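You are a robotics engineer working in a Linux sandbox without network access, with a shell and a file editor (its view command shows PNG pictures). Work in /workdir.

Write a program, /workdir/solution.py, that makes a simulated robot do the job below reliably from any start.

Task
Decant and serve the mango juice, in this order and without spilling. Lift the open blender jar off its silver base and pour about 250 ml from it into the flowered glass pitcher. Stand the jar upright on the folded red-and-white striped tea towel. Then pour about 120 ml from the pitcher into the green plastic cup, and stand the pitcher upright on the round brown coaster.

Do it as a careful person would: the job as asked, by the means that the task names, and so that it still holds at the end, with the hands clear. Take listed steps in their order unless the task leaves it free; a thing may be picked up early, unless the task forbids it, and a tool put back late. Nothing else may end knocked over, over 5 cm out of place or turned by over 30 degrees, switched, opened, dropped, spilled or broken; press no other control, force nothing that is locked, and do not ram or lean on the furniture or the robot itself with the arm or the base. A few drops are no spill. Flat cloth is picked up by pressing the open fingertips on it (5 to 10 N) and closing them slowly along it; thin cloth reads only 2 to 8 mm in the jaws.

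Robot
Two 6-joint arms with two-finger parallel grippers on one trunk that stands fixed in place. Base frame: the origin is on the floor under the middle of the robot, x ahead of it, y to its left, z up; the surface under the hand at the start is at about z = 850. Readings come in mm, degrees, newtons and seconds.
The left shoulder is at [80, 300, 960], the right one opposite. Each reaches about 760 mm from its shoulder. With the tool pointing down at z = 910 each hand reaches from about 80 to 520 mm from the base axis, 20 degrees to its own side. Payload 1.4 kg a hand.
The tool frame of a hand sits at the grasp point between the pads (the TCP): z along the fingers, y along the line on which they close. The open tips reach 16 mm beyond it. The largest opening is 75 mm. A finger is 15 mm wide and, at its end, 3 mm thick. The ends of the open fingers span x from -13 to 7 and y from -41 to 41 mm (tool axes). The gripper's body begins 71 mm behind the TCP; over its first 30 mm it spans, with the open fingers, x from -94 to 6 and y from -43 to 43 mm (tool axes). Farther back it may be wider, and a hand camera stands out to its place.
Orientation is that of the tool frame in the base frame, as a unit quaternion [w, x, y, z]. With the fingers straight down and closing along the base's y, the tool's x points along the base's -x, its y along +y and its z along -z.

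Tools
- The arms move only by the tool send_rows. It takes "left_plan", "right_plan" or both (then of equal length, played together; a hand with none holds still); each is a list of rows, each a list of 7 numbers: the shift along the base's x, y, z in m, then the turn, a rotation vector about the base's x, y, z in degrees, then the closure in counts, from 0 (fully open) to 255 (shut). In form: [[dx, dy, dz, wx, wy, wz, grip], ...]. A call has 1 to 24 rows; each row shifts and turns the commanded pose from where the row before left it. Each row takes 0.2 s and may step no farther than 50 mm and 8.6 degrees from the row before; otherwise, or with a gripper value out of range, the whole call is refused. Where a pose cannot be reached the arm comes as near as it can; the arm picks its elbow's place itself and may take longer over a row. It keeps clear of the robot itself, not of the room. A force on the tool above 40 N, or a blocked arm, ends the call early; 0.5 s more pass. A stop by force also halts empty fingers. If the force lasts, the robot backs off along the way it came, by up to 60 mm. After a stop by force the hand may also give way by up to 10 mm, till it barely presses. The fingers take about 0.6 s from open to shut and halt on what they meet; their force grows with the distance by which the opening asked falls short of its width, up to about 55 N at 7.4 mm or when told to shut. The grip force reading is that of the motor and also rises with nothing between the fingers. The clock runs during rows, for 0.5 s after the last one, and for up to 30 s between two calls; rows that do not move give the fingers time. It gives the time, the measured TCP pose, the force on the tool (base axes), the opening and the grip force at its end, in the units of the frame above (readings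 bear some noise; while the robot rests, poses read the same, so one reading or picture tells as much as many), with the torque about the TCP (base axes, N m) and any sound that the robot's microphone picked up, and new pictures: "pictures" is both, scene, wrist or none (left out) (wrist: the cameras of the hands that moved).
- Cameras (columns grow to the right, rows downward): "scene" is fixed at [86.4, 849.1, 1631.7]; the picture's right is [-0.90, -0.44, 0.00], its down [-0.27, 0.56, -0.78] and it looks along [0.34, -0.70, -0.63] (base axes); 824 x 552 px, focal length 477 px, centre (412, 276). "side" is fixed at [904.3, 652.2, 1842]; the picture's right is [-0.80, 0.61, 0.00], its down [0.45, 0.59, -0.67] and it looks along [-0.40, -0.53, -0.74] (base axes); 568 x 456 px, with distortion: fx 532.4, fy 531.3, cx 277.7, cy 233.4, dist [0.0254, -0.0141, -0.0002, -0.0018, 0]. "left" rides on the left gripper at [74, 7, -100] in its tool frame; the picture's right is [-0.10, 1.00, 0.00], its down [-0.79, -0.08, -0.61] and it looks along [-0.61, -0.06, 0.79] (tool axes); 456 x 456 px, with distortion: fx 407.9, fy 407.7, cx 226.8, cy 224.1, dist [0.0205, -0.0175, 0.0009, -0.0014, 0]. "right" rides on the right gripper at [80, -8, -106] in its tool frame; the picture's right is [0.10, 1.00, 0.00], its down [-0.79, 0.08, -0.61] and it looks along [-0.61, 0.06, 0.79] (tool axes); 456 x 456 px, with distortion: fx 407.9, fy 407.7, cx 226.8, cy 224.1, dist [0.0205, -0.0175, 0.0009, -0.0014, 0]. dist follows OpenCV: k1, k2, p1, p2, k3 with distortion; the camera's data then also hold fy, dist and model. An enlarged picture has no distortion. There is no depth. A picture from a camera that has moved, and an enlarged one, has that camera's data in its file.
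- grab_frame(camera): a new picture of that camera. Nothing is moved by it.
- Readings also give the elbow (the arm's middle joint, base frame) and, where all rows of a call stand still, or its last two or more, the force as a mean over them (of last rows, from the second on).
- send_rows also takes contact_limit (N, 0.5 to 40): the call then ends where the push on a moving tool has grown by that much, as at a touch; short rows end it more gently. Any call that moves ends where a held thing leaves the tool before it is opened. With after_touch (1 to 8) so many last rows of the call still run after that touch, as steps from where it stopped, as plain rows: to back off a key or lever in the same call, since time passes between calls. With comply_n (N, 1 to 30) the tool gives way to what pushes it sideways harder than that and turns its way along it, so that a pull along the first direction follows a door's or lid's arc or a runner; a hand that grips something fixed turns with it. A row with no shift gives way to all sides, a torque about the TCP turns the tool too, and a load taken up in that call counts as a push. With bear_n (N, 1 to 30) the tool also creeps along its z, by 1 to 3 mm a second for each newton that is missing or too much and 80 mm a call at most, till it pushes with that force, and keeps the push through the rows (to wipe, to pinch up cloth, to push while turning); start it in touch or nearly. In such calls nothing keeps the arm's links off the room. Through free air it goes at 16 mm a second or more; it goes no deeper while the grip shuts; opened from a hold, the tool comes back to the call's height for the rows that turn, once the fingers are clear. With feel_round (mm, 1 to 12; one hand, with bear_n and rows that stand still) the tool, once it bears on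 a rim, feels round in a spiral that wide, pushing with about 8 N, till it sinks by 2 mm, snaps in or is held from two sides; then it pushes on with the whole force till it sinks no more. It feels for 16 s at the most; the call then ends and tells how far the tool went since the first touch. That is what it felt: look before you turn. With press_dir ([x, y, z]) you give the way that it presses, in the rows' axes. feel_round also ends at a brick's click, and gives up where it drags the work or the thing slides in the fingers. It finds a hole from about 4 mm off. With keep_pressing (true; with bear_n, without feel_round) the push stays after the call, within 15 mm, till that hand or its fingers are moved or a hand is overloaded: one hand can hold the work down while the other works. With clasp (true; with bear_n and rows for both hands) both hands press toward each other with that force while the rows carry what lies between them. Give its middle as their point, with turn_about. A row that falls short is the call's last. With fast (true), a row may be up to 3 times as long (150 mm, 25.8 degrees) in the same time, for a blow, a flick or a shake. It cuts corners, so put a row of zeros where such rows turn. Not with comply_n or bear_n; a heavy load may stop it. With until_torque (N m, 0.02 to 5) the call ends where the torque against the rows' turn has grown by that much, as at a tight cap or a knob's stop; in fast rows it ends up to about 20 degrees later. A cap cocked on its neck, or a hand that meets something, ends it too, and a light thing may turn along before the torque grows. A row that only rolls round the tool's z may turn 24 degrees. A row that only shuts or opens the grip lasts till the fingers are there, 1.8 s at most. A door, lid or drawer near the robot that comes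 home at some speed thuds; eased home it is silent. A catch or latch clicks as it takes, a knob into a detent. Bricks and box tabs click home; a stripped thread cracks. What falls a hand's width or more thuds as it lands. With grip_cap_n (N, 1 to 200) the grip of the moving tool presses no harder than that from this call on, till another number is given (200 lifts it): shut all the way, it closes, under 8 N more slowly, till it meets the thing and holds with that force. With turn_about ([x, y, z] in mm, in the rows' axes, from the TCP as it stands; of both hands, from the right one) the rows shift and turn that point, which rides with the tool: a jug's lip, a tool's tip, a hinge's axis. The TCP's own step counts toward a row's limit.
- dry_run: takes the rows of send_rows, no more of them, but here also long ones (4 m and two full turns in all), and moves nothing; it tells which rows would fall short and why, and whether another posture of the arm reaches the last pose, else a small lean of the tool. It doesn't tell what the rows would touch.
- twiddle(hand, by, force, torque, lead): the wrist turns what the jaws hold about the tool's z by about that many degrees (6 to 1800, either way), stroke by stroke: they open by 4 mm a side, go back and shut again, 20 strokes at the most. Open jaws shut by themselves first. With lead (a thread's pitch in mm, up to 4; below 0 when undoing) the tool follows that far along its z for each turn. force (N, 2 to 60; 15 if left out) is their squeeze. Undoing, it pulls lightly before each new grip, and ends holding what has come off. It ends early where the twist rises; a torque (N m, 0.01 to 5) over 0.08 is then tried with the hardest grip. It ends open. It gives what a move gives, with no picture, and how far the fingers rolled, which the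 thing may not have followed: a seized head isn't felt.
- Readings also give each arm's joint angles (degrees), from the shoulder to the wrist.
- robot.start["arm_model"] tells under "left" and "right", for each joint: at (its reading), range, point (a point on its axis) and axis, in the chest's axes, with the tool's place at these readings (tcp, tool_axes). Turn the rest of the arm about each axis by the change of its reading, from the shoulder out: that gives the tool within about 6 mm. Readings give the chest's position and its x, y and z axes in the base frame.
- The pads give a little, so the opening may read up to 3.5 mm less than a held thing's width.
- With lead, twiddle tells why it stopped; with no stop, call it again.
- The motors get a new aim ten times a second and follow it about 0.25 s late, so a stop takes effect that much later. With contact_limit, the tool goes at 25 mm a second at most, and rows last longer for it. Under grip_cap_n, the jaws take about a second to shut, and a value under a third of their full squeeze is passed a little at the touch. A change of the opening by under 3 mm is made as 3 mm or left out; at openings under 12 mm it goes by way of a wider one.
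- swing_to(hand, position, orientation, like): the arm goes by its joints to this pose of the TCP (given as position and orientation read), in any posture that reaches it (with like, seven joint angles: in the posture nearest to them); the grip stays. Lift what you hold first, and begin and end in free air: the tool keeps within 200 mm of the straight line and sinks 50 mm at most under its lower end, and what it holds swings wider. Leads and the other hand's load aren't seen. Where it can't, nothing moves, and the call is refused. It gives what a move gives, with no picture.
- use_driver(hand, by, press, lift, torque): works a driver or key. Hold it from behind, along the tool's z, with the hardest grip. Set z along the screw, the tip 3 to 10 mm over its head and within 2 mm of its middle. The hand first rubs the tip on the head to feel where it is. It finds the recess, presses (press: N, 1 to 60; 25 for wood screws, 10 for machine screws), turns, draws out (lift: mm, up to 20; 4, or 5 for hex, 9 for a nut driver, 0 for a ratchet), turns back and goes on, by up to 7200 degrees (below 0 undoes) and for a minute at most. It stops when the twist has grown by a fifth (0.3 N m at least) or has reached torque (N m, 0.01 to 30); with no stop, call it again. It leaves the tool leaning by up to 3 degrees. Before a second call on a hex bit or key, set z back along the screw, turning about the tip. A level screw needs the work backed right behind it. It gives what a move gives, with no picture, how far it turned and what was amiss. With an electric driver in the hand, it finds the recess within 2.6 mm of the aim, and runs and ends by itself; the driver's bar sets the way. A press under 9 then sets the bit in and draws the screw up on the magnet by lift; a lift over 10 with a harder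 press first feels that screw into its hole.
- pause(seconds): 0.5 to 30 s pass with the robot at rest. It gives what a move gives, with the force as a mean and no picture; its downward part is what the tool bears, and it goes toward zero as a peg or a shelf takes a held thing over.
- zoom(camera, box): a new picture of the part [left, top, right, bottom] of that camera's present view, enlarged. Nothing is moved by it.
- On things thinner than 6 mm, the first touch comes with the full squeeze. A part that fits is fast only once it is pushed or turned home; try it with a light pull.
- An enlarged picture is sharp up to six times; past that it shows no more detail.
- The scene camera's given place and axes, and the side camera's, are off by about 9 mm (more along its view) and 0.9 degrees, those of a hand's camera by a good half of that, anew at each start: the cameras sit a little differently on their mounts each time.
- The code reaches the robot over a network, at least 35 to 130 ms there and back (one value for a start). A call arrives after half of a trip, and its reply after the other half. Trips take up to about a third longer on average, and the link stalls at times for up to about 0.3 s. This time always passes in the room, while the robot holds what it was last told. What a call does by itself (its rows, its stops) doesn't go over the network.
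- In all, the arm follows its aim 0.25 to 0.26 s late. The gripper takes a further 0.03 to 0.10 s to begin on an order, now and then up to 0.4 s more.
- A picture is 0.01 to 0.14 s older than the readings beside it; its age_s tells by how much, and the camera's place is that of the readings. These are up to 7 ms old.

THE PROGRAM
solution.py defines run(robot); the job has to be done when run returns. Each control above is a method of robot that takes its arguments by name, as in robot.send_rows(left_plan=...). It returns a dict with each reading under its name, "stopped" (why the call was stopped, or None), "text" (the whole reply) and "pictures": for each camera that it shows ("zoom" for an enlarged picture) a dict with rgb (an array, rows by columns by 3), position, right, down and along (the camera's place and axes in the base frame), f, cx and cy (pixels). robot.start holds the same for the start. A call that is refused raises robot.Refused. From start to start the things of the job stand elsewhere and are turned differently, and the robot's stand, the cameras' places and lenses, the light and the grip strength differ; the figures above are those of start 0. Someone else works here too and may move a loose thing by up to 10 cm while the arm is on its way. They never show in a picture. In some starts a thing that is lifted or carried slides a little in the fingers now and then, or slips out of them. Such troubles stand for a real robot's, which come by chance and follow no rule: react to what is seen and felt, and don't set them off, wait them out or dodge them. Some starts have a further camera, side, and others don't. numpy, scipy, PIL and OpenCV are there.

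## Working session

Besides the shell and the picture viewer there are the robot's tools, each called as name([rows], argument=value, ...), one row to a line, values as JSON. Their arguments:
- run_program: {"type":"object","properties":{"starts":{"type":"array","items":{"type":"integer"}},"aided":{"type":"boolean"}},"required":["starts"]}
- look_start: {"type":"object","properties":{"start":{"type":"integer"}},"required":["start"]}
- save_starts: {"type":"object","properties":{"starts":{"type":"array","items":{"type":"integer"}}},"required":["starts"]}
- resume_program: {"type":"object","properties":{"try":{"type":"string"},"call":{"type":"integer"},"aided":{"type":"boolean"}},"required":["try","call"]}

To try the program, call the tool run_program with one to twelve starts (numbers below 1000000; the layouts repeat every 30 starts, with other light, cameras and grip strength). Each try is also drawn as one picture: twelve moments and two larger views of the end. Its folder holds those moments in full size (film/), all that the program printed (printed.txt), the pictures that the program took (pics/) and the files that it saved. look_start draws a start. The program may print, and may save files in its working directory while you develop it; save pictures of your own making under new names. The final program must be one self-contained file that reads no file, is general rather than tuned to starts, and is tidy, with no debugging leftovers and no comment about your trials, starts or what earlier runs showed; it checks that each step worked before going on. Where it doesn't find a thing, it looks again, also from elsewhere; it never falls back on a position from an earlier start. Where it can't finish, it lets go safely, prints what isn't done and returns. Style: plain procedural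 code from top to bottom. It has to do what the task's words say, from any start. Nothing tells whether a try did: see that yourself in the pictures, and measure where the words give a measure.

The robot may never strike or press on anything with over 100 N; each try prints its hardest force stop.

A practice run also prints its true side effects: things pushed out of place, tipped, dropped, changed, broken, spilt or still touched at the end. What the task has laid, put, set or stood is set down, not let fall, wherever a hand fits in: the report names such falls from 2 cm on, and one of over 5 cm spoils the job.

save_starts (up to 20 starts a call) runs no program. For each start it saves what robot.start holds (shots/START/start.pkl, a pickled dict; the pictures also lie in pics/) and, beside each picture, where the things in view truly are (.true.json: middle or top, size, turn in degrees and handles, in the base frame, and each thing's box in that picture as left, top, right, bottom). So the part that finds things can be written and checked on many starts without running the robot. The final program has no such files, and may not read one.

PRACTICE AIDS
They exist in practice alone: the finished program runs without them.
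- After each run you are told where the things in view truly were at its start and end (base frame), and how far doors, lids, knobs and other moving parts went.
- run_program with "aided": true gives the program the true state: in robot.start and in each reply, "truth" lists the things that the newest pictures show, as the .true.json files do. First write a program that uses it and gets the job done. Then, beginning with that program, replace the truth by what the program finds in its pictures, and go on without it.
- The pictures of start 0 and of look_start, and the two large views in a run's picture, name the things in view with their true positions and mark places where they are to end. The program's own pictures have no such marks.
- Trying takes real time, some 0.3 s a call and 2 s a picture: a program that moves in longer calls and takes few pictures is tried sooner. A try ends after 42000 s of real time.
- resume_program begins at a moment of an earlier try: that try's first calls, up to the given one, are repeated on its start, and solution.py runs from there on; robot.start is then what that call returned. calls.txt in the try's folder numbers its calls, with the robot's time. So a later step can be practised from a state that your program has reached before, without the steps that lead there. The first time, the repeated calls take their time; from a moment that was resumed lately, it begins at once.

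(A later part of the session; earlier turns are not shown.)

```bash
cd /workdir && cat src/g_see.py src/g_tell.py
```

```text
# ---------------------------------------------------------------- the outlines of the things

# The outer profile (radius, z) of each round thing.
PROFILE = {
    "jar": [(50.6, 6), (50.5, 36), (51.4, 48), (55.8, 78), (59.8, 167), (62.8, 225)],
    "pitcher": [(69, 16), (69.7, 26), (67.6, 40), (56.7, 92), (47.1, 137), (42.7, 167), (43.7, 187), (48.6, 205)],
    "cup": [(27.7, 0), (36.5, 98)],
    "glass": [(33, 3), (34, 123)],
}
# Circles (radius, z, radius of the rounding, side from which the far half shows or 0 for both).
CIRCLES = {
    "jar": [(62.5, 232, 0, 0), (49.6, 35.5, 0, -1), (49.7, 0, 0, -1)],
    "pitcher": [(57.2, 11.2, 11.2, -1), (45.2, 140.7, 0, 0), (50.2, 213.6, 2.2, 0), (50.2, 213.6, -2.2, 0)],
    "cup": [(35.9, 100, 0, 1), (28.2, 0, 0, -1)],
    "glass": [(34, 125, 0, 0), (33, 0, 0, 0)],
    "coaster": [(50, 6, 0, 0)],
}
SPOUT = {"jar": (5, 0.87), "pitcher": (8.7, 0.73)}
# Handles: the middle line (x, z), and the section's half thickness, half width and corner radius.
HANDLE = {
    "jar": [(x, z, thick, 10.6, 2.3) for x, z, thick in [
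        (58, 72.7, 5.5), (80, 73.6, 5.5), (91.3, 79, 6.2), (99.2, 90, 6.8), (104.1, 117, 6.6), (106.5, 157, 6.6),
        (107.2, 192, 6.6), (106, 207.7, 6.6), (98.8, 217.6, 6.7), (86.6, 224, 6.6), (68, 224.7, 5.3)]],
    "pitcher": [(x, z, r, r, r) for x, z, r in [
        (85.8, 86, 6), (88.5, 118, 6.9), (90.2, 152, 8), (88.3, 171, 8.8), (82.3, 183, 9.1), (70, 189, 9.4), (48, 189, 10)]],
}
TOWEL = np.array([(78, 78, 9), (-78, 78, 9), (-78, -78, 9), (78, -78, 9), (78, 78, 9)])
STEP = 4.0          # between the points of an outline


def along(corners, axes=3):
    """Evenly spaced points on a broken line and its direction; further columns are interpolated."""
    corners = np.asarray(corners, float)
    way = np.r_[0, np.cumsum(size(np.diff(corners[:, :axes], axis=0)))]
    at = np.linspace(0, way[-1], int(way[-1] / STEP) + 2)
    points = np.stack([np.interp(at, way, c) for c in corners.T], -1)
    return (points[1:] + points[:-1]) / 2, unit(np.diff(points[:, :axes], axis=0))


def circle(r, z, spout):
    """Points and directions round a thing; near the top they take in the spout."""
    points = ring(r, z, int(2 * np.pi * r / STEP))
    if spout and z > 200:
        out, begin = spout
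        points[:, 0] -= out * np.clip((-points[:, 0] / r - begin) / (1 - begin), 0, 1) ** 2
    return points, unit(np.roll(points, -1, 0) - np.roll(points, 1, 0))


def outline(name, eye):
    """The edges of a thing as seen from eyes (..., 3) in its frame: points, directions, visible."""
    eye, parts, (name, *body_only) = eye[..., None, :], [], name.split()
    far, bearing = size(eye[..., :2]), np.arctan2(eye[..., 1], eye[..., 0])
    if name in PROFILE:
        (r, z), (dr, dz) = (a.T for a in along(PROFILE[name]))
        cosine = (r + (eye[..., 2] - z) * dr / dz) / far
        for side in (1, -1):
            a = bearing + side * np.arccos(np.clip(cosine, -1, 1))
            out = np.stack([np.cos(a), np.sin(a), 0 * a], -1)
            parts.append((out * r[:, None] + z[:, None] * UP, out * dr[:, None] + dz[:, None] * UP, abs(cosine) < 0.9))
    for r, z, rounding, open_side in CIRCLES.get(name, []):
        points, ahead = (a[::2] if abs(rounding) > 1 and z > 200 else a for a in circle(r, z, None if body_only else SPOUT.get(name)))
        near = (unit(points[:, :2]) * unit(eye[..., :2] - points[:, :2])).sum(-1) > 0.1
        seen = near | (open_side * (eye[..., 2] - z) >= 0) & (rounding < 5)
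        parts.append((points + rounding * unit(np.cross(ahead, eye - points)), ahead, seen))
    if name in HANDLE and not body_only:
        line, ahead = along(np.insert(HANDLE[name], 1, 0, 1))
        points, (thick, wide, corner) = line[:, :3], line.T[3:, :, None]
        across, aside = ahead[:, ::-1] * [1, 0, -1], unit(np.cross(ahead, points - eye))
        reach = (corner * aside + (thick - corner) * np.tanh(8 * (aside * across).sum(-1))[..., None] * across
                 + (wide - corner) * np.tanh(8 * aside[..., 1:2]) * [0, 1, 0])
        ray = unit(eye - points)
        flat = unit(ray[..., :2])
        behind = (abs(points[:, 0] * flat[..., 1]) < 45) & (flat[..., 0] < 0) & (name == "pitcher")
        seen = (abs((ray * ahead).sum(-1)) < 0.93) & ~behind
        parts += [(points + side * reach, ahead, seen) for side in (1, -1)]
    if name == "towel":
        parts.append((*along(TOWEL), True))
    if name == "fingers":
        parts += [(*along(edge), True) for side in (1, -1) for edge in finger_edges(side, 75)]
    return joined(parts, eye.shape[:-2])


def joined(parts, lead):
    return [np.concatenate([np.broadcast_to(part[k], lead + part[0].shape[-2:][:2 - k // 2]) for part in parts], len(lead))
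            for k in range(3)]


def drawn(view, name, T):
    """The outline for poses T in the camera's frame: points, pixels, angles of the normals, visible."""
    points, ahead, seen = outline(name, place(inv(T)))
    pixels, onward = (project(view, carry(T, points + k * ahead)) for k in (0, 0.5))
    points = carry(T, points)
    step = onward - pixels
    seen = seen & (points[..., 2] > 30) & (pixels > 2).all(-1) & (pixels < view["size"] - 2).all(-1)
    seen &= size(step) * points[..., 2] > 0.15 * view["f"]
    return points, pixels, np.arctan2(step[..., 0], -step[..., 1]), seen


# ---------------------------------------------------------------- edges and colours in a picture

BINS = 12           # directions of edges
SHIFT = 12          # cells by which each trial outline is slid about
SLIDES = np.stack(grid(*[np.arange(-SHIFT, SHIFT + 1)] * 2)[::-1], -1)
# Hue and its range, least and most saturation, least brightness, and the gaps to close.
COLOUR = {
    "jar": (35, 10, 0.35, 1, 0.4, 2),
    "cup": (126, 22, 0.25, 1, 0.08, 2),
    "coaster": (31, 9, 0.27, 0.65, 0.35, 3),
    "towel": (2, 14, 0.4, 1, 0.1, 11),
}


def edge_keys(pixels, angles, weight):
    return np.concatenate([pixels, weight * np.stack([np.cos(2 * angles), np.sin(2 * angles)], -1)], -1)


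def find_edges(image):
    """Pixels and normal angles of a picture's edges, down to the faint ones of glass."""
    image = np.atleast_3d(cv2.GaussianBlur(image.astype(np.float32), (0, 0), 1.3))
    gx, gy = np.atleast_3d(cv2.Sobel(image, -1, 1, 0), cv2.Sobel(image, -1, 0, 1))
    xx, yy, xy = (gx * gx).sum(-1), (gy * gy).sum(-1), (gx * gy).sum(-1)
    angle, strength = 0.5 * np.arctan2(2 * xy, xx - yy), np.sqrt(np.hypot(xx - yy, 2 * xy))
    y, x = np.indices(angle.shape, np.float32)
    c, s = np.cos(angle), np.sin(angle)
    ahead, back, *beside = (cv2.remap(strength, x + k * c, y + k * s, cv2.INTER_LINEAR) for k in (1, -1, 3, -3))
    grain = max(np.percentile(strength[::3, ::3], 25), 1.5)
    keep = (strength > ahead) & (strength >= back) & (strength - 0.7 * np.minimum(*beside) > 2.6 * grain)
    _, label, stats, _ = cv2.connectedComponentsWithStats(keep.astype(np.uint8))
    keep &= stats[label, cv2.CC_STAT_AREA] >= 9
    peak = (ahead - back)[keep] / (2 * (2 * strength - ahead - back)[keep])
    return np.stack([x[keep] + peak * c[keep], y[keep] + peak * s[keep]], -1) + 0.5, angle[keep]


def white_of(rgb):
    """The colour that a camera gives to the white counter and walls."""
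    pixels = rgb[::3, ::3].reshape(-1, 3).astype(float)
    pixels = pixels[(pixels.min(1) > 0.72 * pixels.max(1)) & (pixels.max(1) < 250)]
    return np.median(pixels[pixels.sum(1) >= np.median(pixels.sum(1))], 0)


def disc(radius):
    return cv2.getStructuringElement(cv2.MORPH_ELLIPSE, (2 * max(int(radius), 1) + 1,) * 2)


def coloured(view, name, scale):
    """A mask of the patches of a thing's colour, for scale pixels to a millimetre."""
    hue, hue_range, palest, deepest, darkest, gaps = COLOUR[name]
    balanced = (view["rgb"] / S["lens"][view["camera"]]["white"]).astype(np.float32)
    h, s, v = cv2.split(cv2.cvtColor(cv2.GaussianBlur(balanced, (0, 0), 1.2), cv2.COLOR_RGB2HSV))
    mask = (abs((h - hue + 180) % 360 - 180) < hue_range) & (s > palest) & (s < deepest) & (v > darkest)
    mask = cv2.morphologyEx(mask.astype(np.uint8), cv2.MORPH_CLOSE, disc(gaps * scale))
    return cv2.morphologyEx(mask, cv2.MORPH_OPEN, disc(4 * scale))


def covered_in(view, name, depth):
    """A mask of where the arms and the opaque things hide a thing at this depth."""
    camera = view["camera"]
    covered = np.zeros(view["size"][::-1], np.uint8)
    if name != "fingers":
        centres, radii = blockers(camera, name)
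        centres = carry(inv(located(camera + " camera")), centres)
        for centre, radius in zip(centres, 0.9 * radii):
            if 10 < centre[2] < depth + 20 and size(centre[:2]) < 2.5 * centre[2]:
                cv2.circle(covered, project(view, centre).astype(int).tolist(), int(radius * view["f"] / centre[2]), 1, -1)
        if camera in HANDS:
            covered |= cv2.dilate(own_fingers(view, camera, view["widths"][camera]), disc(view["f"] / 100))
    return covered > 0


def prepared(view, name, depth):
    """A view with the edges that serve to fit a thing at this depth."""
    covered = covered_in(view, name, depth)
    if name in ("towel", "coaster"):
        pixels, angles = find_edges(255 * coloured(view, name, view["f"] / depth))
    else:
        pixels, angles = view["all edges"] = view.get("all edges") or find_edges(view["rgb"])
    free = ~covered[tuple(pixels.astype(int).T[::-1])]
    return dict(view, covered=covered, edges=(pixels[free], angles[free]))


def evidence(view, cell):
    """Maps, with cells of so many pixels, of how much an edge of each direction stands out."""
    pixels, angles = view["edges"]
    w, h = (view["size"] / cell).astype(int) + 1
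    hits = np.zeros((h, w, BINS), np.float32)
    x, y = (pixels / cell).astype(int).T
    for side in (-0.6, 0, 0.6):
        hits[y, x, np.round(angles * BINS / np.pi + side).astype(int) % BINS] = 1
    near, around = cv2.GaussianBlur(hits, (0, 0), 1.0), cv2.blur(hits, (21, 21))
    maps = np.log(0.35 + 0.65 * near / (around + 0.015))
    maps[cv2.resize(view["covered"].astype(np.uint8), (w, h), interpolation=cv2.INTER_NEAREST) > 0] = 0
    return np.ascontiguousarray(np.moveaxis(maps, -1, 0))


def cells_of(pixels, angles, cell):
    x, y = (pixels / cell).astype(int).T
    return np.round(angles * BINS / np.pi).astype(int) % BINS, y, x


# ---------------------------------------------------------------- fitting an outline to a picture

TRUST = 0.2         # neighbouring points of an outline tell much the same


def slopes(view, T, points, angles):
    """How many pixels each point moves along its normal as the pose T is nudged."""
    normal = np.stack([np.cos(angles), np.sin(angles)], -1)
    g = np.c_[normal, -(normal * points[:, :2]).sum(-1) / points[:, 2]] * view["f"] / points[:, 2:]
    return np.c_[g, np.radians(np.cross(points - place(T), g))]


def slid(view, name, poses, cell):
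    """For the outline at each pose, its support at each of the SLIDES."""
    maps = np.pad(evidence(view, cell), ((0, 0), (SHIFT, SHIFT), (SHIFT, SHIFT)))
    windows = np.lib.stride_tricks.sliding_window_view(maps, (2 * SHIFT + 1,) * 2, (1, 2))
    scores = []
    for pixels, angles, seen in zip(*drawn(view, name, poses)[1:]):
        scores.append(windows[cells_of(pixels[seen][::2], angles[seen][::2], cell)].sum(0).ravel())
    return 2 * TRUST * np.array(scores)


def search(view, name, T, cov, scale):
    """The likeliest few nudges of T: outlines drawn at random from cov, each slid over the edges."""
    points, _, angles, seen = drawn(view, name, T)
    if seen.sum() > 30:
        points, angles = points[seen], angles[seen]
    cell, root = max(2.0 * scale, 1.5), np.linalg.cholesky(cov)
    B = slopes(view, T, np.stack([points.mean(0)] * 2), np.array([0, np.pi / 2])) @ root / cell
    back = np.linalg.pinv(B).T
    bending = slopes(view, T, points, angles) @ root @ (np.eye(6) - B.T @ back) / cell / np.sqrt(len(points))
    trials = np.maximum(np.r_[np.linalg.svd(bending, compute_uv=False) * 1.5, np.linalg.svd(B, compute_uv=False) / 5], 1)
    draws = S["random"].normal(size=(int(min(16 * trials.prod(), 700)), 6)) * 1.1
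    draws[0] = 0
    drift = draws @ B.T
    draws -= (drift * np.minimum(1, 0.6 * SHIFT / np.maximum(size(drift), 1e-6))[:, None]) @ back
    scores = slid(view, name, nudge(T, draws @ root.T), cell)
    scores -= 0.5 * ((draws[:, None] + SLIDES @ back) ** 2).sum(-1)
    found = ((draws + SLIDES[scores.argmax(1)] @ back) @ root.T)[np.argsort(-scores.max(1))]
    marks = project(view, carry(nudge(T, found) @ inv(T), points[::10]))
    best, apart = [], np.ones(len(found), bool)
    while len(best) < 4 and apart.any():
        best.append(np.argmax(apart))
        apart &= size(marks - marks[best[-1]]).mean(-1) > 2 * cell
    return found[best]


def refine(view, name, T, cov, scale, d, tree):
    """Pull the outline of the pose nudge(T, d) onto the edges."""
    for reach in scale * np.array([4, 3, 3, 2, 2, 1.5, 1.2, 1]):
        points, pixels, angles, seen = drawn(view, name, nudge(T, d))
        seen[seen] = ~view["covered"][tuple(pixels[seen].astype(int).T[::-1])]
        points, pixels, angles = points[seen], pixels[seen], angles[seen]
        distance, nearest = tree.query(edge_keys(pixels, angles, 5 * scale))
        off = ((view["edges"][0][nearest] - pixels) * np.stack([np.cos(angles), np.sin(angles)], -1)).sum(-1)
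        weight = np.exp(-0.25 * (distance / (reach + scale)) ** 2 - 0.15 * (off / reach) ** 2)
        weight *= np.sqrt(TRUST) / max(reach / 2, scale)
        J = slopes(view, nudge(T, d), points, angles) * weight[:, None]
        rhs = off * weight + J @ d
        d = np.linalg.solve(J.T @ J + inv(cov), J.T @ rhs)
    return dict(d=d, J=J, rhs=rhs, pixels=pixels, angles=angles)


def match(view, name, T, cov):
    """The best fit round the pose T in the camera's frame: its score, nudge d and equations J d = rhs."""
    points, _, _, seen = drawn(view, name, T)
    scale = view["f"] / np.median(points[seen, 2] if seen.any() else np.maximum(points[:, 2], 200))
    fits = [dict(score=0.0, share=0.0, points=0)]
    if len(view["edges"][1]) > 20:
        fine = max(scale, 1.0)
        tree, maps = cKDTree(edge_keys(*view["edges"], 5 * fine)), evidence(view, fine)
        fits = [refine(view, name, T, cov, fine, d, tree) for d in search(view, name, T, cov, scale)]
        for fit in fits:
            support = maps[cells_of(fit["pixels"], fit["angles"], fine)]
            fit.update(score=TRUST * support.sum() - 0.5 * fit["d"] @ inv(cov) @ fit["d"],
                       share=(support > 0).sum() / max(len(support), 20), points=len(support))
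    return max(fits, key=lambda fit: fit["score"])


# ---------------------------------------------------------------- finding and following the things

SEEN, SURE = 4.0, 10.0      # scores of a fit near the expected place, and of one away from it
MODEL_ERROR = spread(0.7, 0.35)
WORKTOP = np.array([[280, -800], [860, 700]])       # where things are looked for


def fit_to(view, name, shape, more=0.0):
    """Fit a shape where a thing is believed to be, with more doubt about that."""
    T, H = seen_from(view["camera"] + " camera", name)
    middle = carry(T, [[0, 0, HEIGHT.get(shape.split()[0], 0) / 2]])[0]
    cov = H @ S["cov"] @ H.T + H[:, block(name)] @ (more * np.ones((6, 6))) @ H[:, block(name)].T + MODEL_ERROR
    if middle[2] < 50 or (not np.any(more) and drawn(view, shape, T)[3].sum() < 15):
        return dict(score=0.0, share=0.0, points=0)
    return dict(match(prepared(view, shape.split()[0], middle[2]), shape, T, cov), H=H)


def take_fit(fit):
    """Update what is known by a fit if that is good enough; gives its score, else 0."""
    if fit["score"] < SEEN or fit["points"] < 15:
        return 0.0
    Q, R = np.linalg.qr(fit["J"])
    correct(R @ fit["H"], Q.T @ fit["rhs"], np.eye(6) + R @ MODEL_ERROR @ R.T)
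    return fit["score"]


def check_fingers(hand):
    """Learn from its open fingers how a hand's camera sits on its mount."""
    fit = fit_to(snap(hand), hand, "fingers")
    if fit["share"] > 0.6:
        take_fit(fit)


def on_plane(view, pixels, z):
    """Where the rays through the pixels meet the height z."""
    C = located(view["camera"] + " camera")
    rays = np.c_[(pixels - [view["cx"], view["cy"]]) / view["f"], np.ones(len(pixels))] @ C[:3, :3].T
    return place(C) + rays * (z - C[2, 3]) / np.minimum(rays[:, 2:], -0.01)


def leads(view, name, area, foot):
    """Places in the area where a picture suggests a thing, by its colour or else by its outline."""
    C = located(view["camera"] + " camera")
    spots = np.stack(grid(*[np.arange(low, high, 30.0) for low, high in area.T], [foot]), -1)
    middle = HEIGHT[name] * (0.23 if name == "jar" else 0.5)
    local = carry(inv(C), spots + middle * UP)
    pixels = project(view, local)
    keep = (local[:, 2] > 150) & (pixels > 0).all(-1) & (pixels < view["size"]).all(-1)
    if not keep.any():
        return []
    depth = np.median(local[keep, 2])
    scale = view["f"] / depth
    if name in COLOUR:
        _, _, stats, centres = cv2.connectedComponentsWithStats(coloured(view, name, scale))
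        areas = stats[1:, cv2.CC_STAT_AREA] / scale ** 2
        pixels = centres[1:][np.argsort(-areas)[:np.count_nonzero(areas > 900)]]
    else:
        cell = max(2.5 * scale, 1.5)
        scores = slid(prepared(view, name, depth), name + " body", inv(C) @ upright(spots[keep], 0), cell)
        order = np.argsort(-scores.max(1))[:np.count_nonzero(scores.max(1) > 3)]
        pixels = (pixels[keep] + cell * SLIDES[scores.argmax(1)])[order]
    places = []
    for point in on_plane(view, pixels, foot + middle) - middle * UP:
        inside = (point[:2] > area[0]).all() and (point[:2] < area[1]).all()
        if inside and all(size(point - other) > 40 for other in places):
            places.append(point)
    return places[:6 if name != "pitcher" else 2]


def through(views):
    """Go through earlier pictures, each with the arms as they were then."""
    now = S["read"]
    for view in views:
        S["read"] = view["read"]
        yield view
    S["read"] = now


def candidates(name, views, area, foot):
    """Each (score, place) at which the pictures show a thing of this kind, the best first."""
    sightings, groups = [], []
    for view in through(views):
        for point in leads(view, name, area, foot):
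            believe("trial", upright(point, 0), standing_spread(15, 25 if name == "towel" else 1))
            fit = fit_to(view, "trial", name + " body")
            if fit["score"] > SEEN:
                dx = S["cov"] @ fit["H"].T @ np.linalg.solve(fit["H"] @ S["cov"] @ fit["H"].T + MODEL_ERROR, fit["d"])
                sightings.append((fit["score"], *place(located("trial", dx))))
    sightings = np.array(sorted(sightings, reverse=True)).reshape(-1, 4)
    while len(sightings):
        near = size(sightings[:, 1:] - sightings[0, 1:]) < 50
        scores = sightings[near, 0]
        groups.append((scores.max() + 0.5 * (scores - SEEN).sum(), np.average(sightings[near, 1:], 0, scores)))
        sightings = sightings[~near]
    return sorted(groups, key=lambda group: -group[0])


def pin(name, point, views):
    """Take a thing to stand near a point, and refine that by the pictures."""
    believe(name, upright(point, 0), standing_spread(18, 25 if name == "towel" else 1))
    S["found"] += [] if name in S["found"] else [name]
    for view in through(views):
        take_fit(fit_to(view, name, name.split()[0] + " body"))


def find_handle(name, views, expected=None):
    """Turn a standing vessel to where the pictures show its handle; tells whether that is clear."""
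    yaws = np.arange(0, 360, 3.0)
    votes = np.zeros(len(yaws))
    if expected is not None:
        votes += 4 * np.cos(np.radians(yaws + yaw_of(located(name)) - expected))
    for view in through(views):
        T = seen_from(view["camera"] + " camera", name)[0]
        if drawn(view, name, T)[3].sum() > 100:
            depth = carry(T, [100 * UP])[0, 2]
            scores = slid(prepared(view, name, depth), name, T @ turn("z", yaws), max(1.5 * view["f"] / depth, 1.2))
            votes += scores[:, size(SLIDES) < 1.5].max(1)
    best = yaws[np.argmax(votes)]
    S["pose"][name] = S["pose"][name] @ turn("z", best)
    doubt(name, standing_spread(1, 6))
    for view in through(views):
        take_fit(fit_to(view, name, name))
    return votes.max() - votes[abs((yaws - best + 180) % 360 - 180) > 25].max() > SURE


def find_again(name, views):
    """Look for a standing thing round the place where it was; tells whether it is there."""
    before = located(name)
    found = candidates(name, views, place(before)[:2] + np.array([[-150], [150]]), before[2, 3])
    if not found or found[0][0] < 1.4 * SURE:
        return False
    pin(name, found[0][1], views)
    if name in HANDLE:
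        find_handle(name, views, yaw_of(before))
    return True


def recognised(name, views):
    """Follow a thing in the pictures, also if it has slid in the jaws or has been moved."""
    held, total = S["parent"][name], 0.0
    for view in views:
        fit = fit_to(view, name, name)
        if fit["share"] < 0.8 or fit["score"] < SURE:
            more = grip_spread(name, [12, 3, 12], [4, 9, 4]) if held else standing_spread(50, 20)
            other = fit_to(view, name, name, more)
            if held and other["score"] > max(fit["score"] + 3, SEEN if view["camera"] == held else SURE):
                doubt(name, more)
                fit = other
            elif not held and other["score"] > max(fit["score"] + 6, SURE) and find_again(name, views):
                return True
        total += take_fit(fit)
    return total > 0 or (not held and find_again(name, views))


def look(cameras, *names):
    """Take a picture of the things with each camera; tells whether the first thing was seen."""
    views = pictures(cameras, *names)
    return [recognised(name, views) for name in names][0]


# ---------------------------------------------------------------- measuring the juice

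# For each vessel: the colour channel that red is held against, and a clear step of that tint.
TINT = {"jar": (2, 0.2), "pitcher": (2, 0.04), "cup": (1, 0.2)}
# Circles (radius, z): the cup is seen into through its mouth, the pitcher under its refracting neck.
WINDOW = {"cup": (34, 100), "pitcher": (48, 139)}
LEVEL_ERROR = {"jar": 1.2, "pitcher": 0.8, "cup": 1.2}
CLEAR = 0.3


def level_in(view, name):
    """The height of the juice's edge on a vessel's far wall, how clear it is, and the lowest height in view."""
    T = seen_from(view["camera"] + " camera", name)[0]
    eye, up = place(inv(T)), unit(located(name)[2, :3])
    levels = np.arange(INSIDE[name][0][1], 0.8 * HEIGHT[name], 0.25)[:, None]
    a = np.arctan2(-eye[1], -eye[0]) + np.radians(np.linspace(-55, 55, 45))
    out, z = np.stack([np.cos(a), np.sin(a), 0 * a], -1), levels + 0 * a
    for _ in range(2):
        z = levels - inner_radius(name, np.maximum(z, levels[0])) * (out @ up) / up[2]
    wall = out * inner_radius(name, np.maximum(z, levels[0]))[..., None] + z[..., None] * UP
    pixels = (project(view, carry(T, wall)) - 0.5).astype(np.float32)
    rgb = cv2.GaussianBlur(view["rgb"].astype(np.float32), (0, 0), 1) / S["lens"][view["camera"]]["white"]
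    other, step = TINT[name]
    tint = (rgb[..., 0] - rgb[..., other]) / (rgb[..., 0] + rgb[..., other] + 0.05)
    tint[covered_in(view, name, size(eye))] = np.nan
    tint = cv2.remap(tint.astype(np.float32), pixels, None, cv2.INTER_LINEAR, borderValue=np.nan)
    if name in WINDOW:
        r, top = WINDOW[name]
        crossing = wall + (eye - wall) * (top - wall[..., 2:]) / np.maximum(eye[2] - wall[..., 2:], 1)
        tint[((size(crossing[..., :2]) > r) == (name == "cup")) & (eye[2] > top)] = np.nan
    drop = cv2.filter2D(tint, -1, np.r_[np.ones(8), 0, -np.ones(8)][:, None] / 8)
    count = np.isfinite(drop).sum(1)
    clear = np.nansum(np.tanh(drop / step), 1) / np.maximum(count, 16)
    clear[count < 8] = 0
    k = np.argmax(clear)
    near = slice(max(k - 8, 0), k + 9)
    weight = np.maximum(clear[near] - 0.6 * clear[k], 1e-9)
    return np.average(levels[near, 0], weights=weight), clear[k], levels[np.argmax(count >= 12), 0]


def juice_in(name, views):
    """The juice in a vessel by these pictures: its volume and variance, or None; and the least volume in view."""
    found, least = [], np.inf
    for view in through(views):
        ray = unit(place(located(view["camera"] + " camera") - located(name)))
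        level, clear, lowest = level_in(view, name)
        if clear > CLEAR and level > lowest + 1:
            error = (LEVEL_ERROR[name] / np.sqrt(1 - ray[2] ** 2)) / min(2 * clear, 1)
            found.append((volume_under(name, level), volume_under(name, level + error) - volume_under(name, level)))
        elif lowest > INSIDE[name][0][1]:
            least = min(least, volume_under(name, lowest + 3))
    return found, least
```

```bash
cd /workdir && cat dev/dbg.py dev/base.py dev/mv.py dev/lg.py dev/exp_head.py dev/ed.py; ls runs dev
```

```text
# ======== development wrapper
import pickle, copy, time, io, traceback, builtins
from scipy.optimize import least_squares
NAMES={'jar':'blender jar','pitcher':'flowered glass pitcher','cup':'plastic cup','coaster':'coaster','towel':'folded tea towel'}
OBJ={'jar':([24,0,116],[104.8,0,150]),'pitcher':([16.5,0,108],[90.5,0,140])}
D={'truth':{},'fresh':{},'log':[],'out':io.StringIO(),'calls':0,'pics':0,'t':0,'depth':0}
def dprint(*a): builtins.print(f"[{D['calls']} t{D['t']:.0f}]"+' '*D['depth'],*a,file=D['out'])
def pose_of_truth(name,t):
    if name not in OBJ: return upright([*t['centre'][:2],850],t['yaw'])
    c,hd=[np.array(x,float) for x in OBJ[name]]; d=np.array(t['handles'][0])-t['centre']
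    if t['tilt']==0:
        T=upright([0,0,0],t['yaw']); T[:3,3]=t['centre']-T[:3,:3]@c; T[2,3]=t['foot_top_z'][0]; return T
    best=None
    for ti in (t['tilt'],-t['tilt']):
      for dy in((0,) if abs(ti)<60 else (0,90,180,270)):
        R0=turn('z',t['yaw']+dy)@turn('y',-ti)
        def f(v):
            R=nudge(R0,np.r_[0,0,0,v])[:3,:3]
            return np.r_[R@(hd-c)-d,(np.degrees(np.arccos(R[2,2]))-t['tilt'])*1.5,100*(R[:2,0]-np.hypot(*R[:2,0])*turn('z',t['yaw'])[:2,0])]
        s=least_squares(f,np.zeros(3)+.5)
        if best is None or s.cost<best[0]: best=(s.cost,nudge(R0,np.r_[0,0,0,s.x]))
    T=best[1]; T[:3,3]=t['centre']-T[:3,:3]@c
    return T
def snapshot(): return copy.deepcopy({k:v for k,v in S.items() if k not in('robot','lens','random')})
class Spy:
    def __init__(s,robot): s.r=robot; s.start=robot.start; s.Refused=robot.Refused
    def __getattr__(s,m):
        def call(**kw):
            t1=time.time(); r=getattr(s.r,m)(**kw); t1=time.time()-t1; D['calls']+=1; D['t']=r.get('time_s',D['t'])
            e={'call':D['calls'],'real':t1,'m':m,'t':D['t'],'stack':[f.name for f in traceback.extract_stack()[:-1] if f.name in globals()],'reply':{k:v for k,v in r.items() if k not in('text','pictures','arm_model')}}
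            if m=='zoom':
                D['pics']+=1; p=dict(r['pictures']['zoom']); p['png']=cv2.imencode('.png',p.pop('rgb'))[1]; e.update(view=p,camera=kw['camera'],S=snapshot())
            else:
                e['arms']={h:{k:S[h][k] for k in('aim','command','load','trim','holds')} for h in HANDS}; e['kw']=kw
                e['held']={h:S['pose'][S[h]['holds']] for h in HANDS if S[h]['holds']}; e['off']={h:S['pose'][h] for h in HANDS}
                if r.get('stopped'): dprint('STOP',r['text'][:300])
                elif 'ound' in r.get('text',''): dprint('SOUND',[l for l in r['text'].splitlines() if 'ound' in l])
            D['log'].append(e); return r
        return call
def fmt(r):
    if isinstance(r,(float,np.floating)): return f'{r:.1f}'
    if isinstance(r,(str,int,bool,np.bool_)): return str(r)
    return ''
def traced(f):
    def g(*a,**k):
        dprint('>',f.__name__,*filter(None,map(fmt,a))); D['depth']+=1
        try: r=f(*a,**k)
        except Exception as x: dprint('<!',f.__name__,repr(x)[:200]); raise
        finally: D['depth']-=1
        if isinstance(r,(bool,np.bool_)) and not r: dprint('<',f.__name__,r)
        return r
    return g
for _n in 'reach_grasp grip_and_lift let_go shift_pitcher inspect pick_up pour stand survey approach regain put_aside find_again pour_once watch_pour'.split(): globals()[_n]=traced(globals()[_n])
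def wrap(f):
    old=globals()[f.__name__[2:]]; globals()[f.__name__[2:]]=lambda *a,**k: f(old,*a,**k)
@wrap
def w_take_fit(f,fit):
    r=f(fit); D.setdefault('sc',[]).append(f"{fit['score']:.0f}"); return r
@wrap
def w_recognised(f,name,views):
    a=located(name); D['sc']=[]; r=f(name,views); d=between(a,located(name)); h=S['parent'][name]
    dprint('  see',name,'held' if h else '',' '.join(v['camera'][:2]+s for v,s in zip(views,D['sc'])),'' if r else 'UNSEEN',f"d{size(d[:3]):.0f}/{size(d[3:]):.1f}",'BIG' if size(d[:3])>12 or size(d[3:])>5 and name in HANDLE else '',f"tilt {tilt_of(located(name)):.1f} w{S[h]['width']}" if h else ''); return r
@wrap
def w_candidates(f,name,*a):
    r=f(name,*a); dprint('  cand',name,[(round(s),*p[:2].round().astype(int).tolist()) for s,p in r[:6]]); return r
@wrap
def w_find_handle(f,name,*a):
    r=f(name,*a); dprint('  handle',name,r,round(yaw_of(located(name))),place(located(name)).round()); return r
@wrap
def w_level_in(f,v,name):
    r=f(v,name); ray=unit(place(located(v['camera']+' camera')-located(name))); dprint('  level',name,v['camera'],f"L{r[0]:.1f} c{r[1]:.2f} lo{r[2]:.0f} el{np.degrees(np.arcsin(ray[2])):.0f} V{volume_under(name,r[0]):.0f}"); return r
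@wrap
def w_take_level(f,into,views,p):
    r=f(into,views,p); dprint(f"  POURED {into} model {p:.0f} -> {r:.0f} back {S['held back']:.0f} sd {S['doubt']**.5:.0f} src {S['juice']}"); return r
@wrap
def w_move_to_look(f,*a):
    r=f(*a)
    if not r: dprint('  NO VIEWPOINT',a[0])
    return r
@wrap
def w_run(f,robot):
    t0=time.process_time(); t1=time.time()
    try: f(Spy(robot))
    except Exception: dprint(traceback.format_exc()); raise
    finally:
        dprint('cpu',round(time.process_time()-t0),'real',round(time.time()-t1),'pics',D['pics'],{k:round(v) for k,v in S['juice'].items()})
        if not D.get('replay'):
            pickle.dump({'log':D['log'],'start':{k:v for k,v in robot.start.items()},'lens':{c:{k:v for k,v in l.items() if k!='rgb'} for c,l in S['lens'].items()}},open('log.pkl','wb')); open('out.txt','w').write(D['out'].getvalue())
import glob,pickle,sys,numpy as np
np.set_printoptions(precision=1,suppress=True,linewidth=200)
exec(''.join(open(f).read() for f in sorted(glob.glob('/workdir/src/[a-h]_*.py'))))
def logof(d): return pickle.load(open(glob.glob(f'/workdir/runs/{d}')[0]+'/log.pkl','rb'))
exec(open('/workdir/dev/base.py').read())
L=logof(sys.argv[1])['log']; a,b=int(sys.argv[2]),int(sys.argv[3])
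for e in L:
    if e['m']=='zoom' or not a<=e['call']<=b: continue
    r=e['reply']; hs=[h for h in HANDS if h+'_plan' in e['kw']] or [h for h in HANDS if e['arms'][h]['holds']]
    for h in hs:
        A=e['arms'][h]; q=np.delete(r[h+'_joint angles'],2)+e['off'][h]; T=tool_at(h,q); Ta=tool_at(h,A['aim'])
        s=f"{e['call']} {e['t']:.0f} {e['m'][:4]} {h[0]} {'/'.join(e['stack'][-5:-3])} n{len(e['kw'].get(h+'_plan',[]))} dq{q-A['aim']} w{r[h+'_gripper_width']} g{r[h+'_grip_force']:.0f} q{np.delete(r[h+'_joint angles'],2).round()} trim{A['trim']}"
        if h in e['held']: s+=f" tilt {tilt_of(Ta@e['held'][h]):.1f}->{tilt_of(T@e['held'][h]):.1f} W{A['load'][3]:.1f} p{place(T@e['held'][h]).round()}"
        print(s, 'STOP' if r['stopped'] else '')
import pickle,glob,cv2,numpy as np,sys
sys.path.insert(0,'/workdir')
from mont import mont
def logof(d):
    L=pickle.load(open(glob.glob(f'/workdir/runs/{d}*')[0]+'/log.pkl','rb')); return L
def bgr(e): return cv2.imdecode(e['view']['png'],1)[:,:,::-1].copy()
def lab(e):
    im=bgr(e); cv2.putText(im,f"{e['call']} {e['camera']} {e['stack'][-3] if len(e['stack'])>2 else ''}",(5,22),0,.7,(0,0,255),2); return im
if __name__=='__main__':
    L=logof(sys.argv[1])['log']; Z=[e for e in L if e['m']=='zoom']
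    if len(sys.argv)==2: print(' '.join(f"{e['call']}{e['camera'][:2]}" for e in Z))
    else:
        want=[int(a) for a in sys.argv[4:]]
        mont([lab(e) for e in Z if e['call'] in want],'/workdir/v/m.jpg',int(sys.argv[2]),int(sys.argv[3]))
"""Decant juice from the blender jar into the pitcher, then serve a cup of it.

Lengths are in mm, angles in degrees, forces in N and volumes in ml.  Poses are 4 x 4
matrices; most functions take whole arrays of them.  A thing's frame has its origin under
the middle of its foot, z along its axis and x toward its handle.
"""
import cv2
import numpy as np
from scipy.spatial import cKDTree
from scipy.spatial.transform import Rotation

JAR_POUR = 250.0
CUP_POUR = 120.0
COUNTER = 850.0
HANDS = {"left": 1.0, "right": -1.0}
OTHER = {"left": "right", "right": "left"}
UP = np.array([0.0, 0.0, 1.0])

S = {}      # what the program knows and has commanded; filled by run()


class GiveUp(Exception):
    """A step cannot be done safely."""


class Stopped(GiveUp):
    """An arm has met something."""


class Slipped(GiveUp):
    """A vessel has left the jaws."""


# ---------------------------------------------------------------- poses

def shift(x=0.0, y=0.0, z=0.0):
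    xyz = np.stack(np.broadcast_arrays(x, y, z), -1)
    T = np.tile(np.eye(4), xyz.shape[:-1] + (1, 1))
    T[..., :3, 3] = xyz
    return T


def turn(axis, angle):
    a = np.radians(angle)
    i, j = ("xyz".index(axis) + 1) % 3, ("xyz".index(axis) + 2) % 3
    T = np.tile(np.eye(4), np.shape(a) + (1, 1))
    T[..., i, i] = T[..., j, j] = np.cos(a)
    T[..., j, i], T[..., i, j] = np.sin(a), -np.sin(a)
    return T


def inv(T):
    return np.linalg.inv(T)


def place(T):
    return T[..., :3, 3]


def carry(T, points):
    """Points (n, 3) of the frame T, in the outer frame."""
    return np.asarray(points, float) @ np.swapaxes(T[..., :3, :3], -1, -2) + T[..., None, :3, 3]


def nudge(T, d):
    """T shifted by d[:3] and turned about its own origin by the rotation vector d[3:]."""
    d = np.asarray(d, float)
    R = Rotation.from_rotvec(np.radians(d[..., 3:]).reshape(-1, 3)).as_matrix()
    out = shift(*np.moveaxis(place(T) + d[..., :3], -1, 0))
    out[..., :3, :3] = R.reshape(d.shape[:-1] + (3, 3)) @ T[..., :3, :3]
    return out


def between(A, B):
    """The d for which nudge(A, d) is B."""
    R = B[..., :3, :3] @ np.swapaxes(A[..., :3, :3], -1, -2)
    w = Rotation.from_matrix(R.reshape(-1, 3, 3)).as_rotvec().reshape(R.shape[:-1])
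    return np.concatenate([place(B) - place(A), np.degrees(w)], -1)


def blend(A, B, n=12):
    return nudge(A, np.linspace(0, 1, n)[:, None] * between(A, B))


def size(v):
    return np.linalg.norm(v, axis=-1)


def unit(v):
    return v / np.maximum(size(v), 1e-9)[..., None]


def yaw_of(T):
    return np.degrees(np.arctan2(T[..., 1, 0], T[..., 0, 0]))


def tilt_of(T):
    return np.degrees(np.arccos(np.clip(T[..., 2, 2], -1, 1)))


def upright(point, yaw):
    return shift(*np.moveaxis(np.asarray(point, float), -1, 0)) @ turn("z", yaw)


def ring(r, z, n=12):
    a = np.arange(n) * 2 * np.pi / n
    return np.stack([r * np.cos(a), r * np.sin(a), np.full(n, float(z))], -1)


def together(*balls):
    """Several sets of balls (centres, radii) as one."""
    return tuple(np.concatenate(part) for part in zip(*balls))


def grid(*values):
    return [v.ravel() for v in np.meshgrid(*values, indexing="ij")]


def pointing(yaw, pitch):
    """The tool with its fingers toward yaw and pitch below level, its camera underneath."""
    return turn("z", yaw) @ turn("y", 90.0 + np.asarray(pitch))


# ---------------------------------------------------------------- the arms

ARM_ROOT = np.array([60.0, 300.0, 960.0])
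SHOULDER, UPPER_ARM, FOREARM, WRIST = 20.0, 264.0, 252.3, 74.0
WRIST_IN_TOOL = np.array([-43.7, 0.0, -166.4])
ELBOW_STRAIGHT = 13.76
JOINT_LOW = np.array([-148, -88, -90, -88, 2, -118.0])
JOINT_HIGH = np.array([173, 118, 175, 88, 178, 118.0])
STIFFNESS = np.radians([80, 80, 80, 10, 10, 10.0]) * 1000      # N mm per degree
FRICTION = np.array([0.12, 0.4, 0.5, 0.42, 0.3, 0.3])          # degrees of lag
FRICTION_PER_SAG = np.array([0, 0.09, 0.07, 0.025, 0.025, 0.015])
NO_LOAD = np.zeros(4)       # a load is (weight * its place in the tool frame, weight)

# Balls (x, y, z, radius) round the hand in the tool frame: fingers, body, wrist and camera.
HAND_BALLS = np.array([
    [-5, 0, -4, 30], [-18, 30, -52, 36], [-18, -30, -52, 36], [-22, 0, -86, 46],
    [-66, 0, -86, 46], [-44, 0, -128, 38], [-44, 0, -166, 44], [12, 0, -130, 14],
    [45, 0, -120, 14], [78, 0, -110, 22.0]])


def joints_for(hand, T):
    """Joint angles for a tool pose; beyond reach, the elbow's angle falls under straight."""
    s = HANDS[hand]
    x, y, z = T[..., :3, 0], T[..., :3, 1], T[..., :3, 2]
    d = carry(T, WRIST_IN_TOOL[None])[..., 0, :] - ARM_ROOT * [1, s, 1]
    swing = np.arctan2(d[..., 1], d[..., 0])
    out = np.stack([np.cos(swing), np.sin(swing), 0 * swing], -1)
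    pitch = np.arctan2((z * out).sum(-1), z[..., 2])
    pitch = np.where(pitch < -1.0, pitch + 2 * np.pi, pitch)
    r = np.hypot(d[..., 0], d[..., 1]) - SHOULDER - WRIST * np.sin(pitch)
    h = d[..., 2] - WRIST * np.cos(pitch)
    c = (r * r + h * h - UPPER_ARM ** 2 - FOREARM ** 2) / (2 * UPPER_ARM * FOREARM)
    elbow = np.arccos(np.clip(c, -1, 1)) - np.maximum(c - 1, 0)
    q2 = np.arctan2(r, h) - np.arctan2(FOREARM * np.sin(elbow), UPPER_ARM + FOREARM * np.cos(elbow))
    q3 = elbow + np.radians(ELBOW_STRAIGHT)
    q5 = np.pi / 2 + s * np.arcsin(np.clip((z * np.cross(UP, out)).sum(-1), -1, 1))
    under = out * np.cos(pitch)[..., None] - UP * np.sin(pitch)[..., None]
    q6 = s * np.arctan2((under * y).sum(-1), (under * x).sum(-1))
    return np.degrees(np.stack([-s * swing, q2, q3, pitch - q2 - q3, q5, q6], -1))


def arm_frames(hand, q):
    """The frames of the six joints and of the tool."""
    s = HANDS[hand]
    root = shift(*(ARM_ROOT * [1, s, 1])) @ turn("z", -s * q[..., 0])
    shoulder = root @ shift(SHOULDER) @ turn("y", q[..., 1])
    elbow = shoulder @ shift(z=UPPER_ARM) @ turn("y", q[..., 2] - ELBOW_STRAIGHT)
    pitch = elbow @ shift(z=FOREARM) @ turn("y", q[..., 3] + ELBOW_STRAIGHT)
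    yaw = pitch @ shift(z=WRIST) @ turn("x", -s * (q[..., 4] - 90))
    roll = yaw @ turn("z", -s * q[..., 5])
    return root, shoulder, elbow, pitch, yaw, roll, roll @ shift(*-WRIST_IN_TOOL)


def tool_at(hand, q):
    return arm_frames(hand, q)[-1]


def sag(hand, q, load):
    """How far each joint must be commanded beyond its aim to bear a load."""
    s = HANDS[hand]
    *frames, tool = arm_frames(hand, q)
    moment = (tool[..., :3, :] @ load[..., None])[..., 0]
    torques = [sign * (F[..., :3, axis] * np.cross(moment - load[..., 3:] * place(F), UP)).sum(-1)
               for F, axis, sign in zip(frames, (2, 1, 1, 1, 0, 2), (-s, 1, 1, 1, -s, -s))]
    return np.stack(torques, -1) / STIFFNESS


def joint_room(hand, q, load=NO_LOAD):
    """Degrees left to the joint limits with this load, or the reach left in steps of 1.5 mm."""
    q = q - S["pose"][hand]
    both = np.stack([q, q + sag(hand, q, load)]) if load[3] else q[None]
    bend = q[..., 2] - ELBOW_STRAIGHT
    reach = np.where(bend > 0, bend ** 2 / 51, bend / 0.44)
    return np.minimum(np.minimum(both - JOINT_LOW, JOINT_HIGH - both).min((0, -1)), reach / 1.5)


def arm_balls(hand, q):
    """Centres and radii of balls that cover the hand and the arm."""
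    _, shoulder, elbow, pitch, _, _, tool = arm_frames(hand, q)
    along = np.array([0.25, 0.5, 0.75, 1.0])[:, None] * UP
    centres = [carry(tool, HAND_BALLS[:, :3]), carry(pitch, [[0, 0, 37], [-58, 0, 68]]),
               carry(elbow, along * FOREARM), carry(shoulder, along * UPPER_ARM)]
    return np.concatenate(centres, -2), np.r_[HAND_BALLS[:, 3], 42, 42, 46, 36, 34, 42, 42, 42, 42, 50]



np.set_printoptions(precision=1,suppress=True,linewidth=200)
C={h:np.array(v) for h,v in {'left': [[0.44595249802739, -0.41462834271488486, 0.7932273992498232, 711.4721579710933], [-0.21014414262786144, 0.812956925591068, 0.5430842259288328, 337.44237227160744], [-0.870037820340203, -0.40888185891651685, 0.27540845416697324, 1281.9539741838967], [0.0, 0.0, 0.0, 1.0]], 'right': [[-0.5383838943406932, 0.25064059910170455, 0.8045632805419893, 297.995008288067], [0.1556852622338997, 0.9678934969664569, -0.19734304561652344, -431.3117501702322], [-0.8281937463164709, 0.019012327894869327, -0.5601193176014435, 1230.9665407136918], [0.0, 0.0, 0.0, 1.0]]}.items()}
def reading(reply, hand):
    w, x, y, z = reply[hand + "_orientation"]
    T = shift(*reply[hand + "_position"])
    T[:3, :3] = Rotation.from_quat([x, y, z, w]).as_matrix()
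    return T
def go(h,T,n=3,say=True,**kw):
    d=between(C[h],T); n=max(n,int(size(d[:3])/30)+1,int(size(d[3:])/6)+1); C[h]=T
    r=S['robot'].send_rows(**{h+'_plan':[[*map(float,d/n*[.001,.001,.001,1,1,1]),255]]*n},**kw)
    e=between(reading(r,h),T); q=np.delete(r[h+'_joint angles'],2)
    if say or r['stopped']: print(h[0],(r['stopped'] or '')[:48],round(size(e[:3])),round(size(e[3:]),1),joints_for(h,T)-q,np.array(r[h+'_force']).round())
    S['last']=r
    return r['stopped']
def sub(path,*pairs):
    path='/workdir/'+path; s=open(path).read()
    for a,b in pairs:
        assert a in s,(path,a[:60]); s=s.replace(a,b)
    open(path,'w').write(s)
def cut(path,a,b,new):
    path='/workdir/'+path; s=open(path).read(); i=s.index(a); j=s.index(b,i) if b else len(s); open(path,'w').write(s[:i]+new+s[j:])
dev:
armerr.py
armerr2.py
base.py
calib.py
col.py
dbg.py
ds.py
e1.py
e2.py
e3.py
e4.py
e5.py
e6.py
e7.py
ed.py
exp_head.py
fake.py
fing.py
fing2.py
fingfit.py
fit.py
fitall.py
fric.py
jl.py
kin.py
lay.py
levs.py
lg.py
mot.py
mv.py
reach1.py
reach2.py
replay.py
shape.py
side.py
st.py
stiff.py
stub.py
stub2.py
t_edge.py
t_geo.py
t_plan.py
track.py
truth.py
vis.py

runs:
003_start1
003_start14
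003_start2
004_start3
005_start3
006_start3
007_start3
008_start3
009_start3
010_start0
010_start17
010_start5
010_start7
011_start0
011_start3
012_start1
012_start10
012_start13
012_start16
012_start18
012_start2
012_start22
012_start23
012_start27
012_start29
012_start5
012_start8
013_start0
013_start10
013_start12
013_start27
013_start3
013_start5
014_start27
015_start27
016_start27
017_start27
018_start27
019_start27
020_start27
021_start27
022_start27
```

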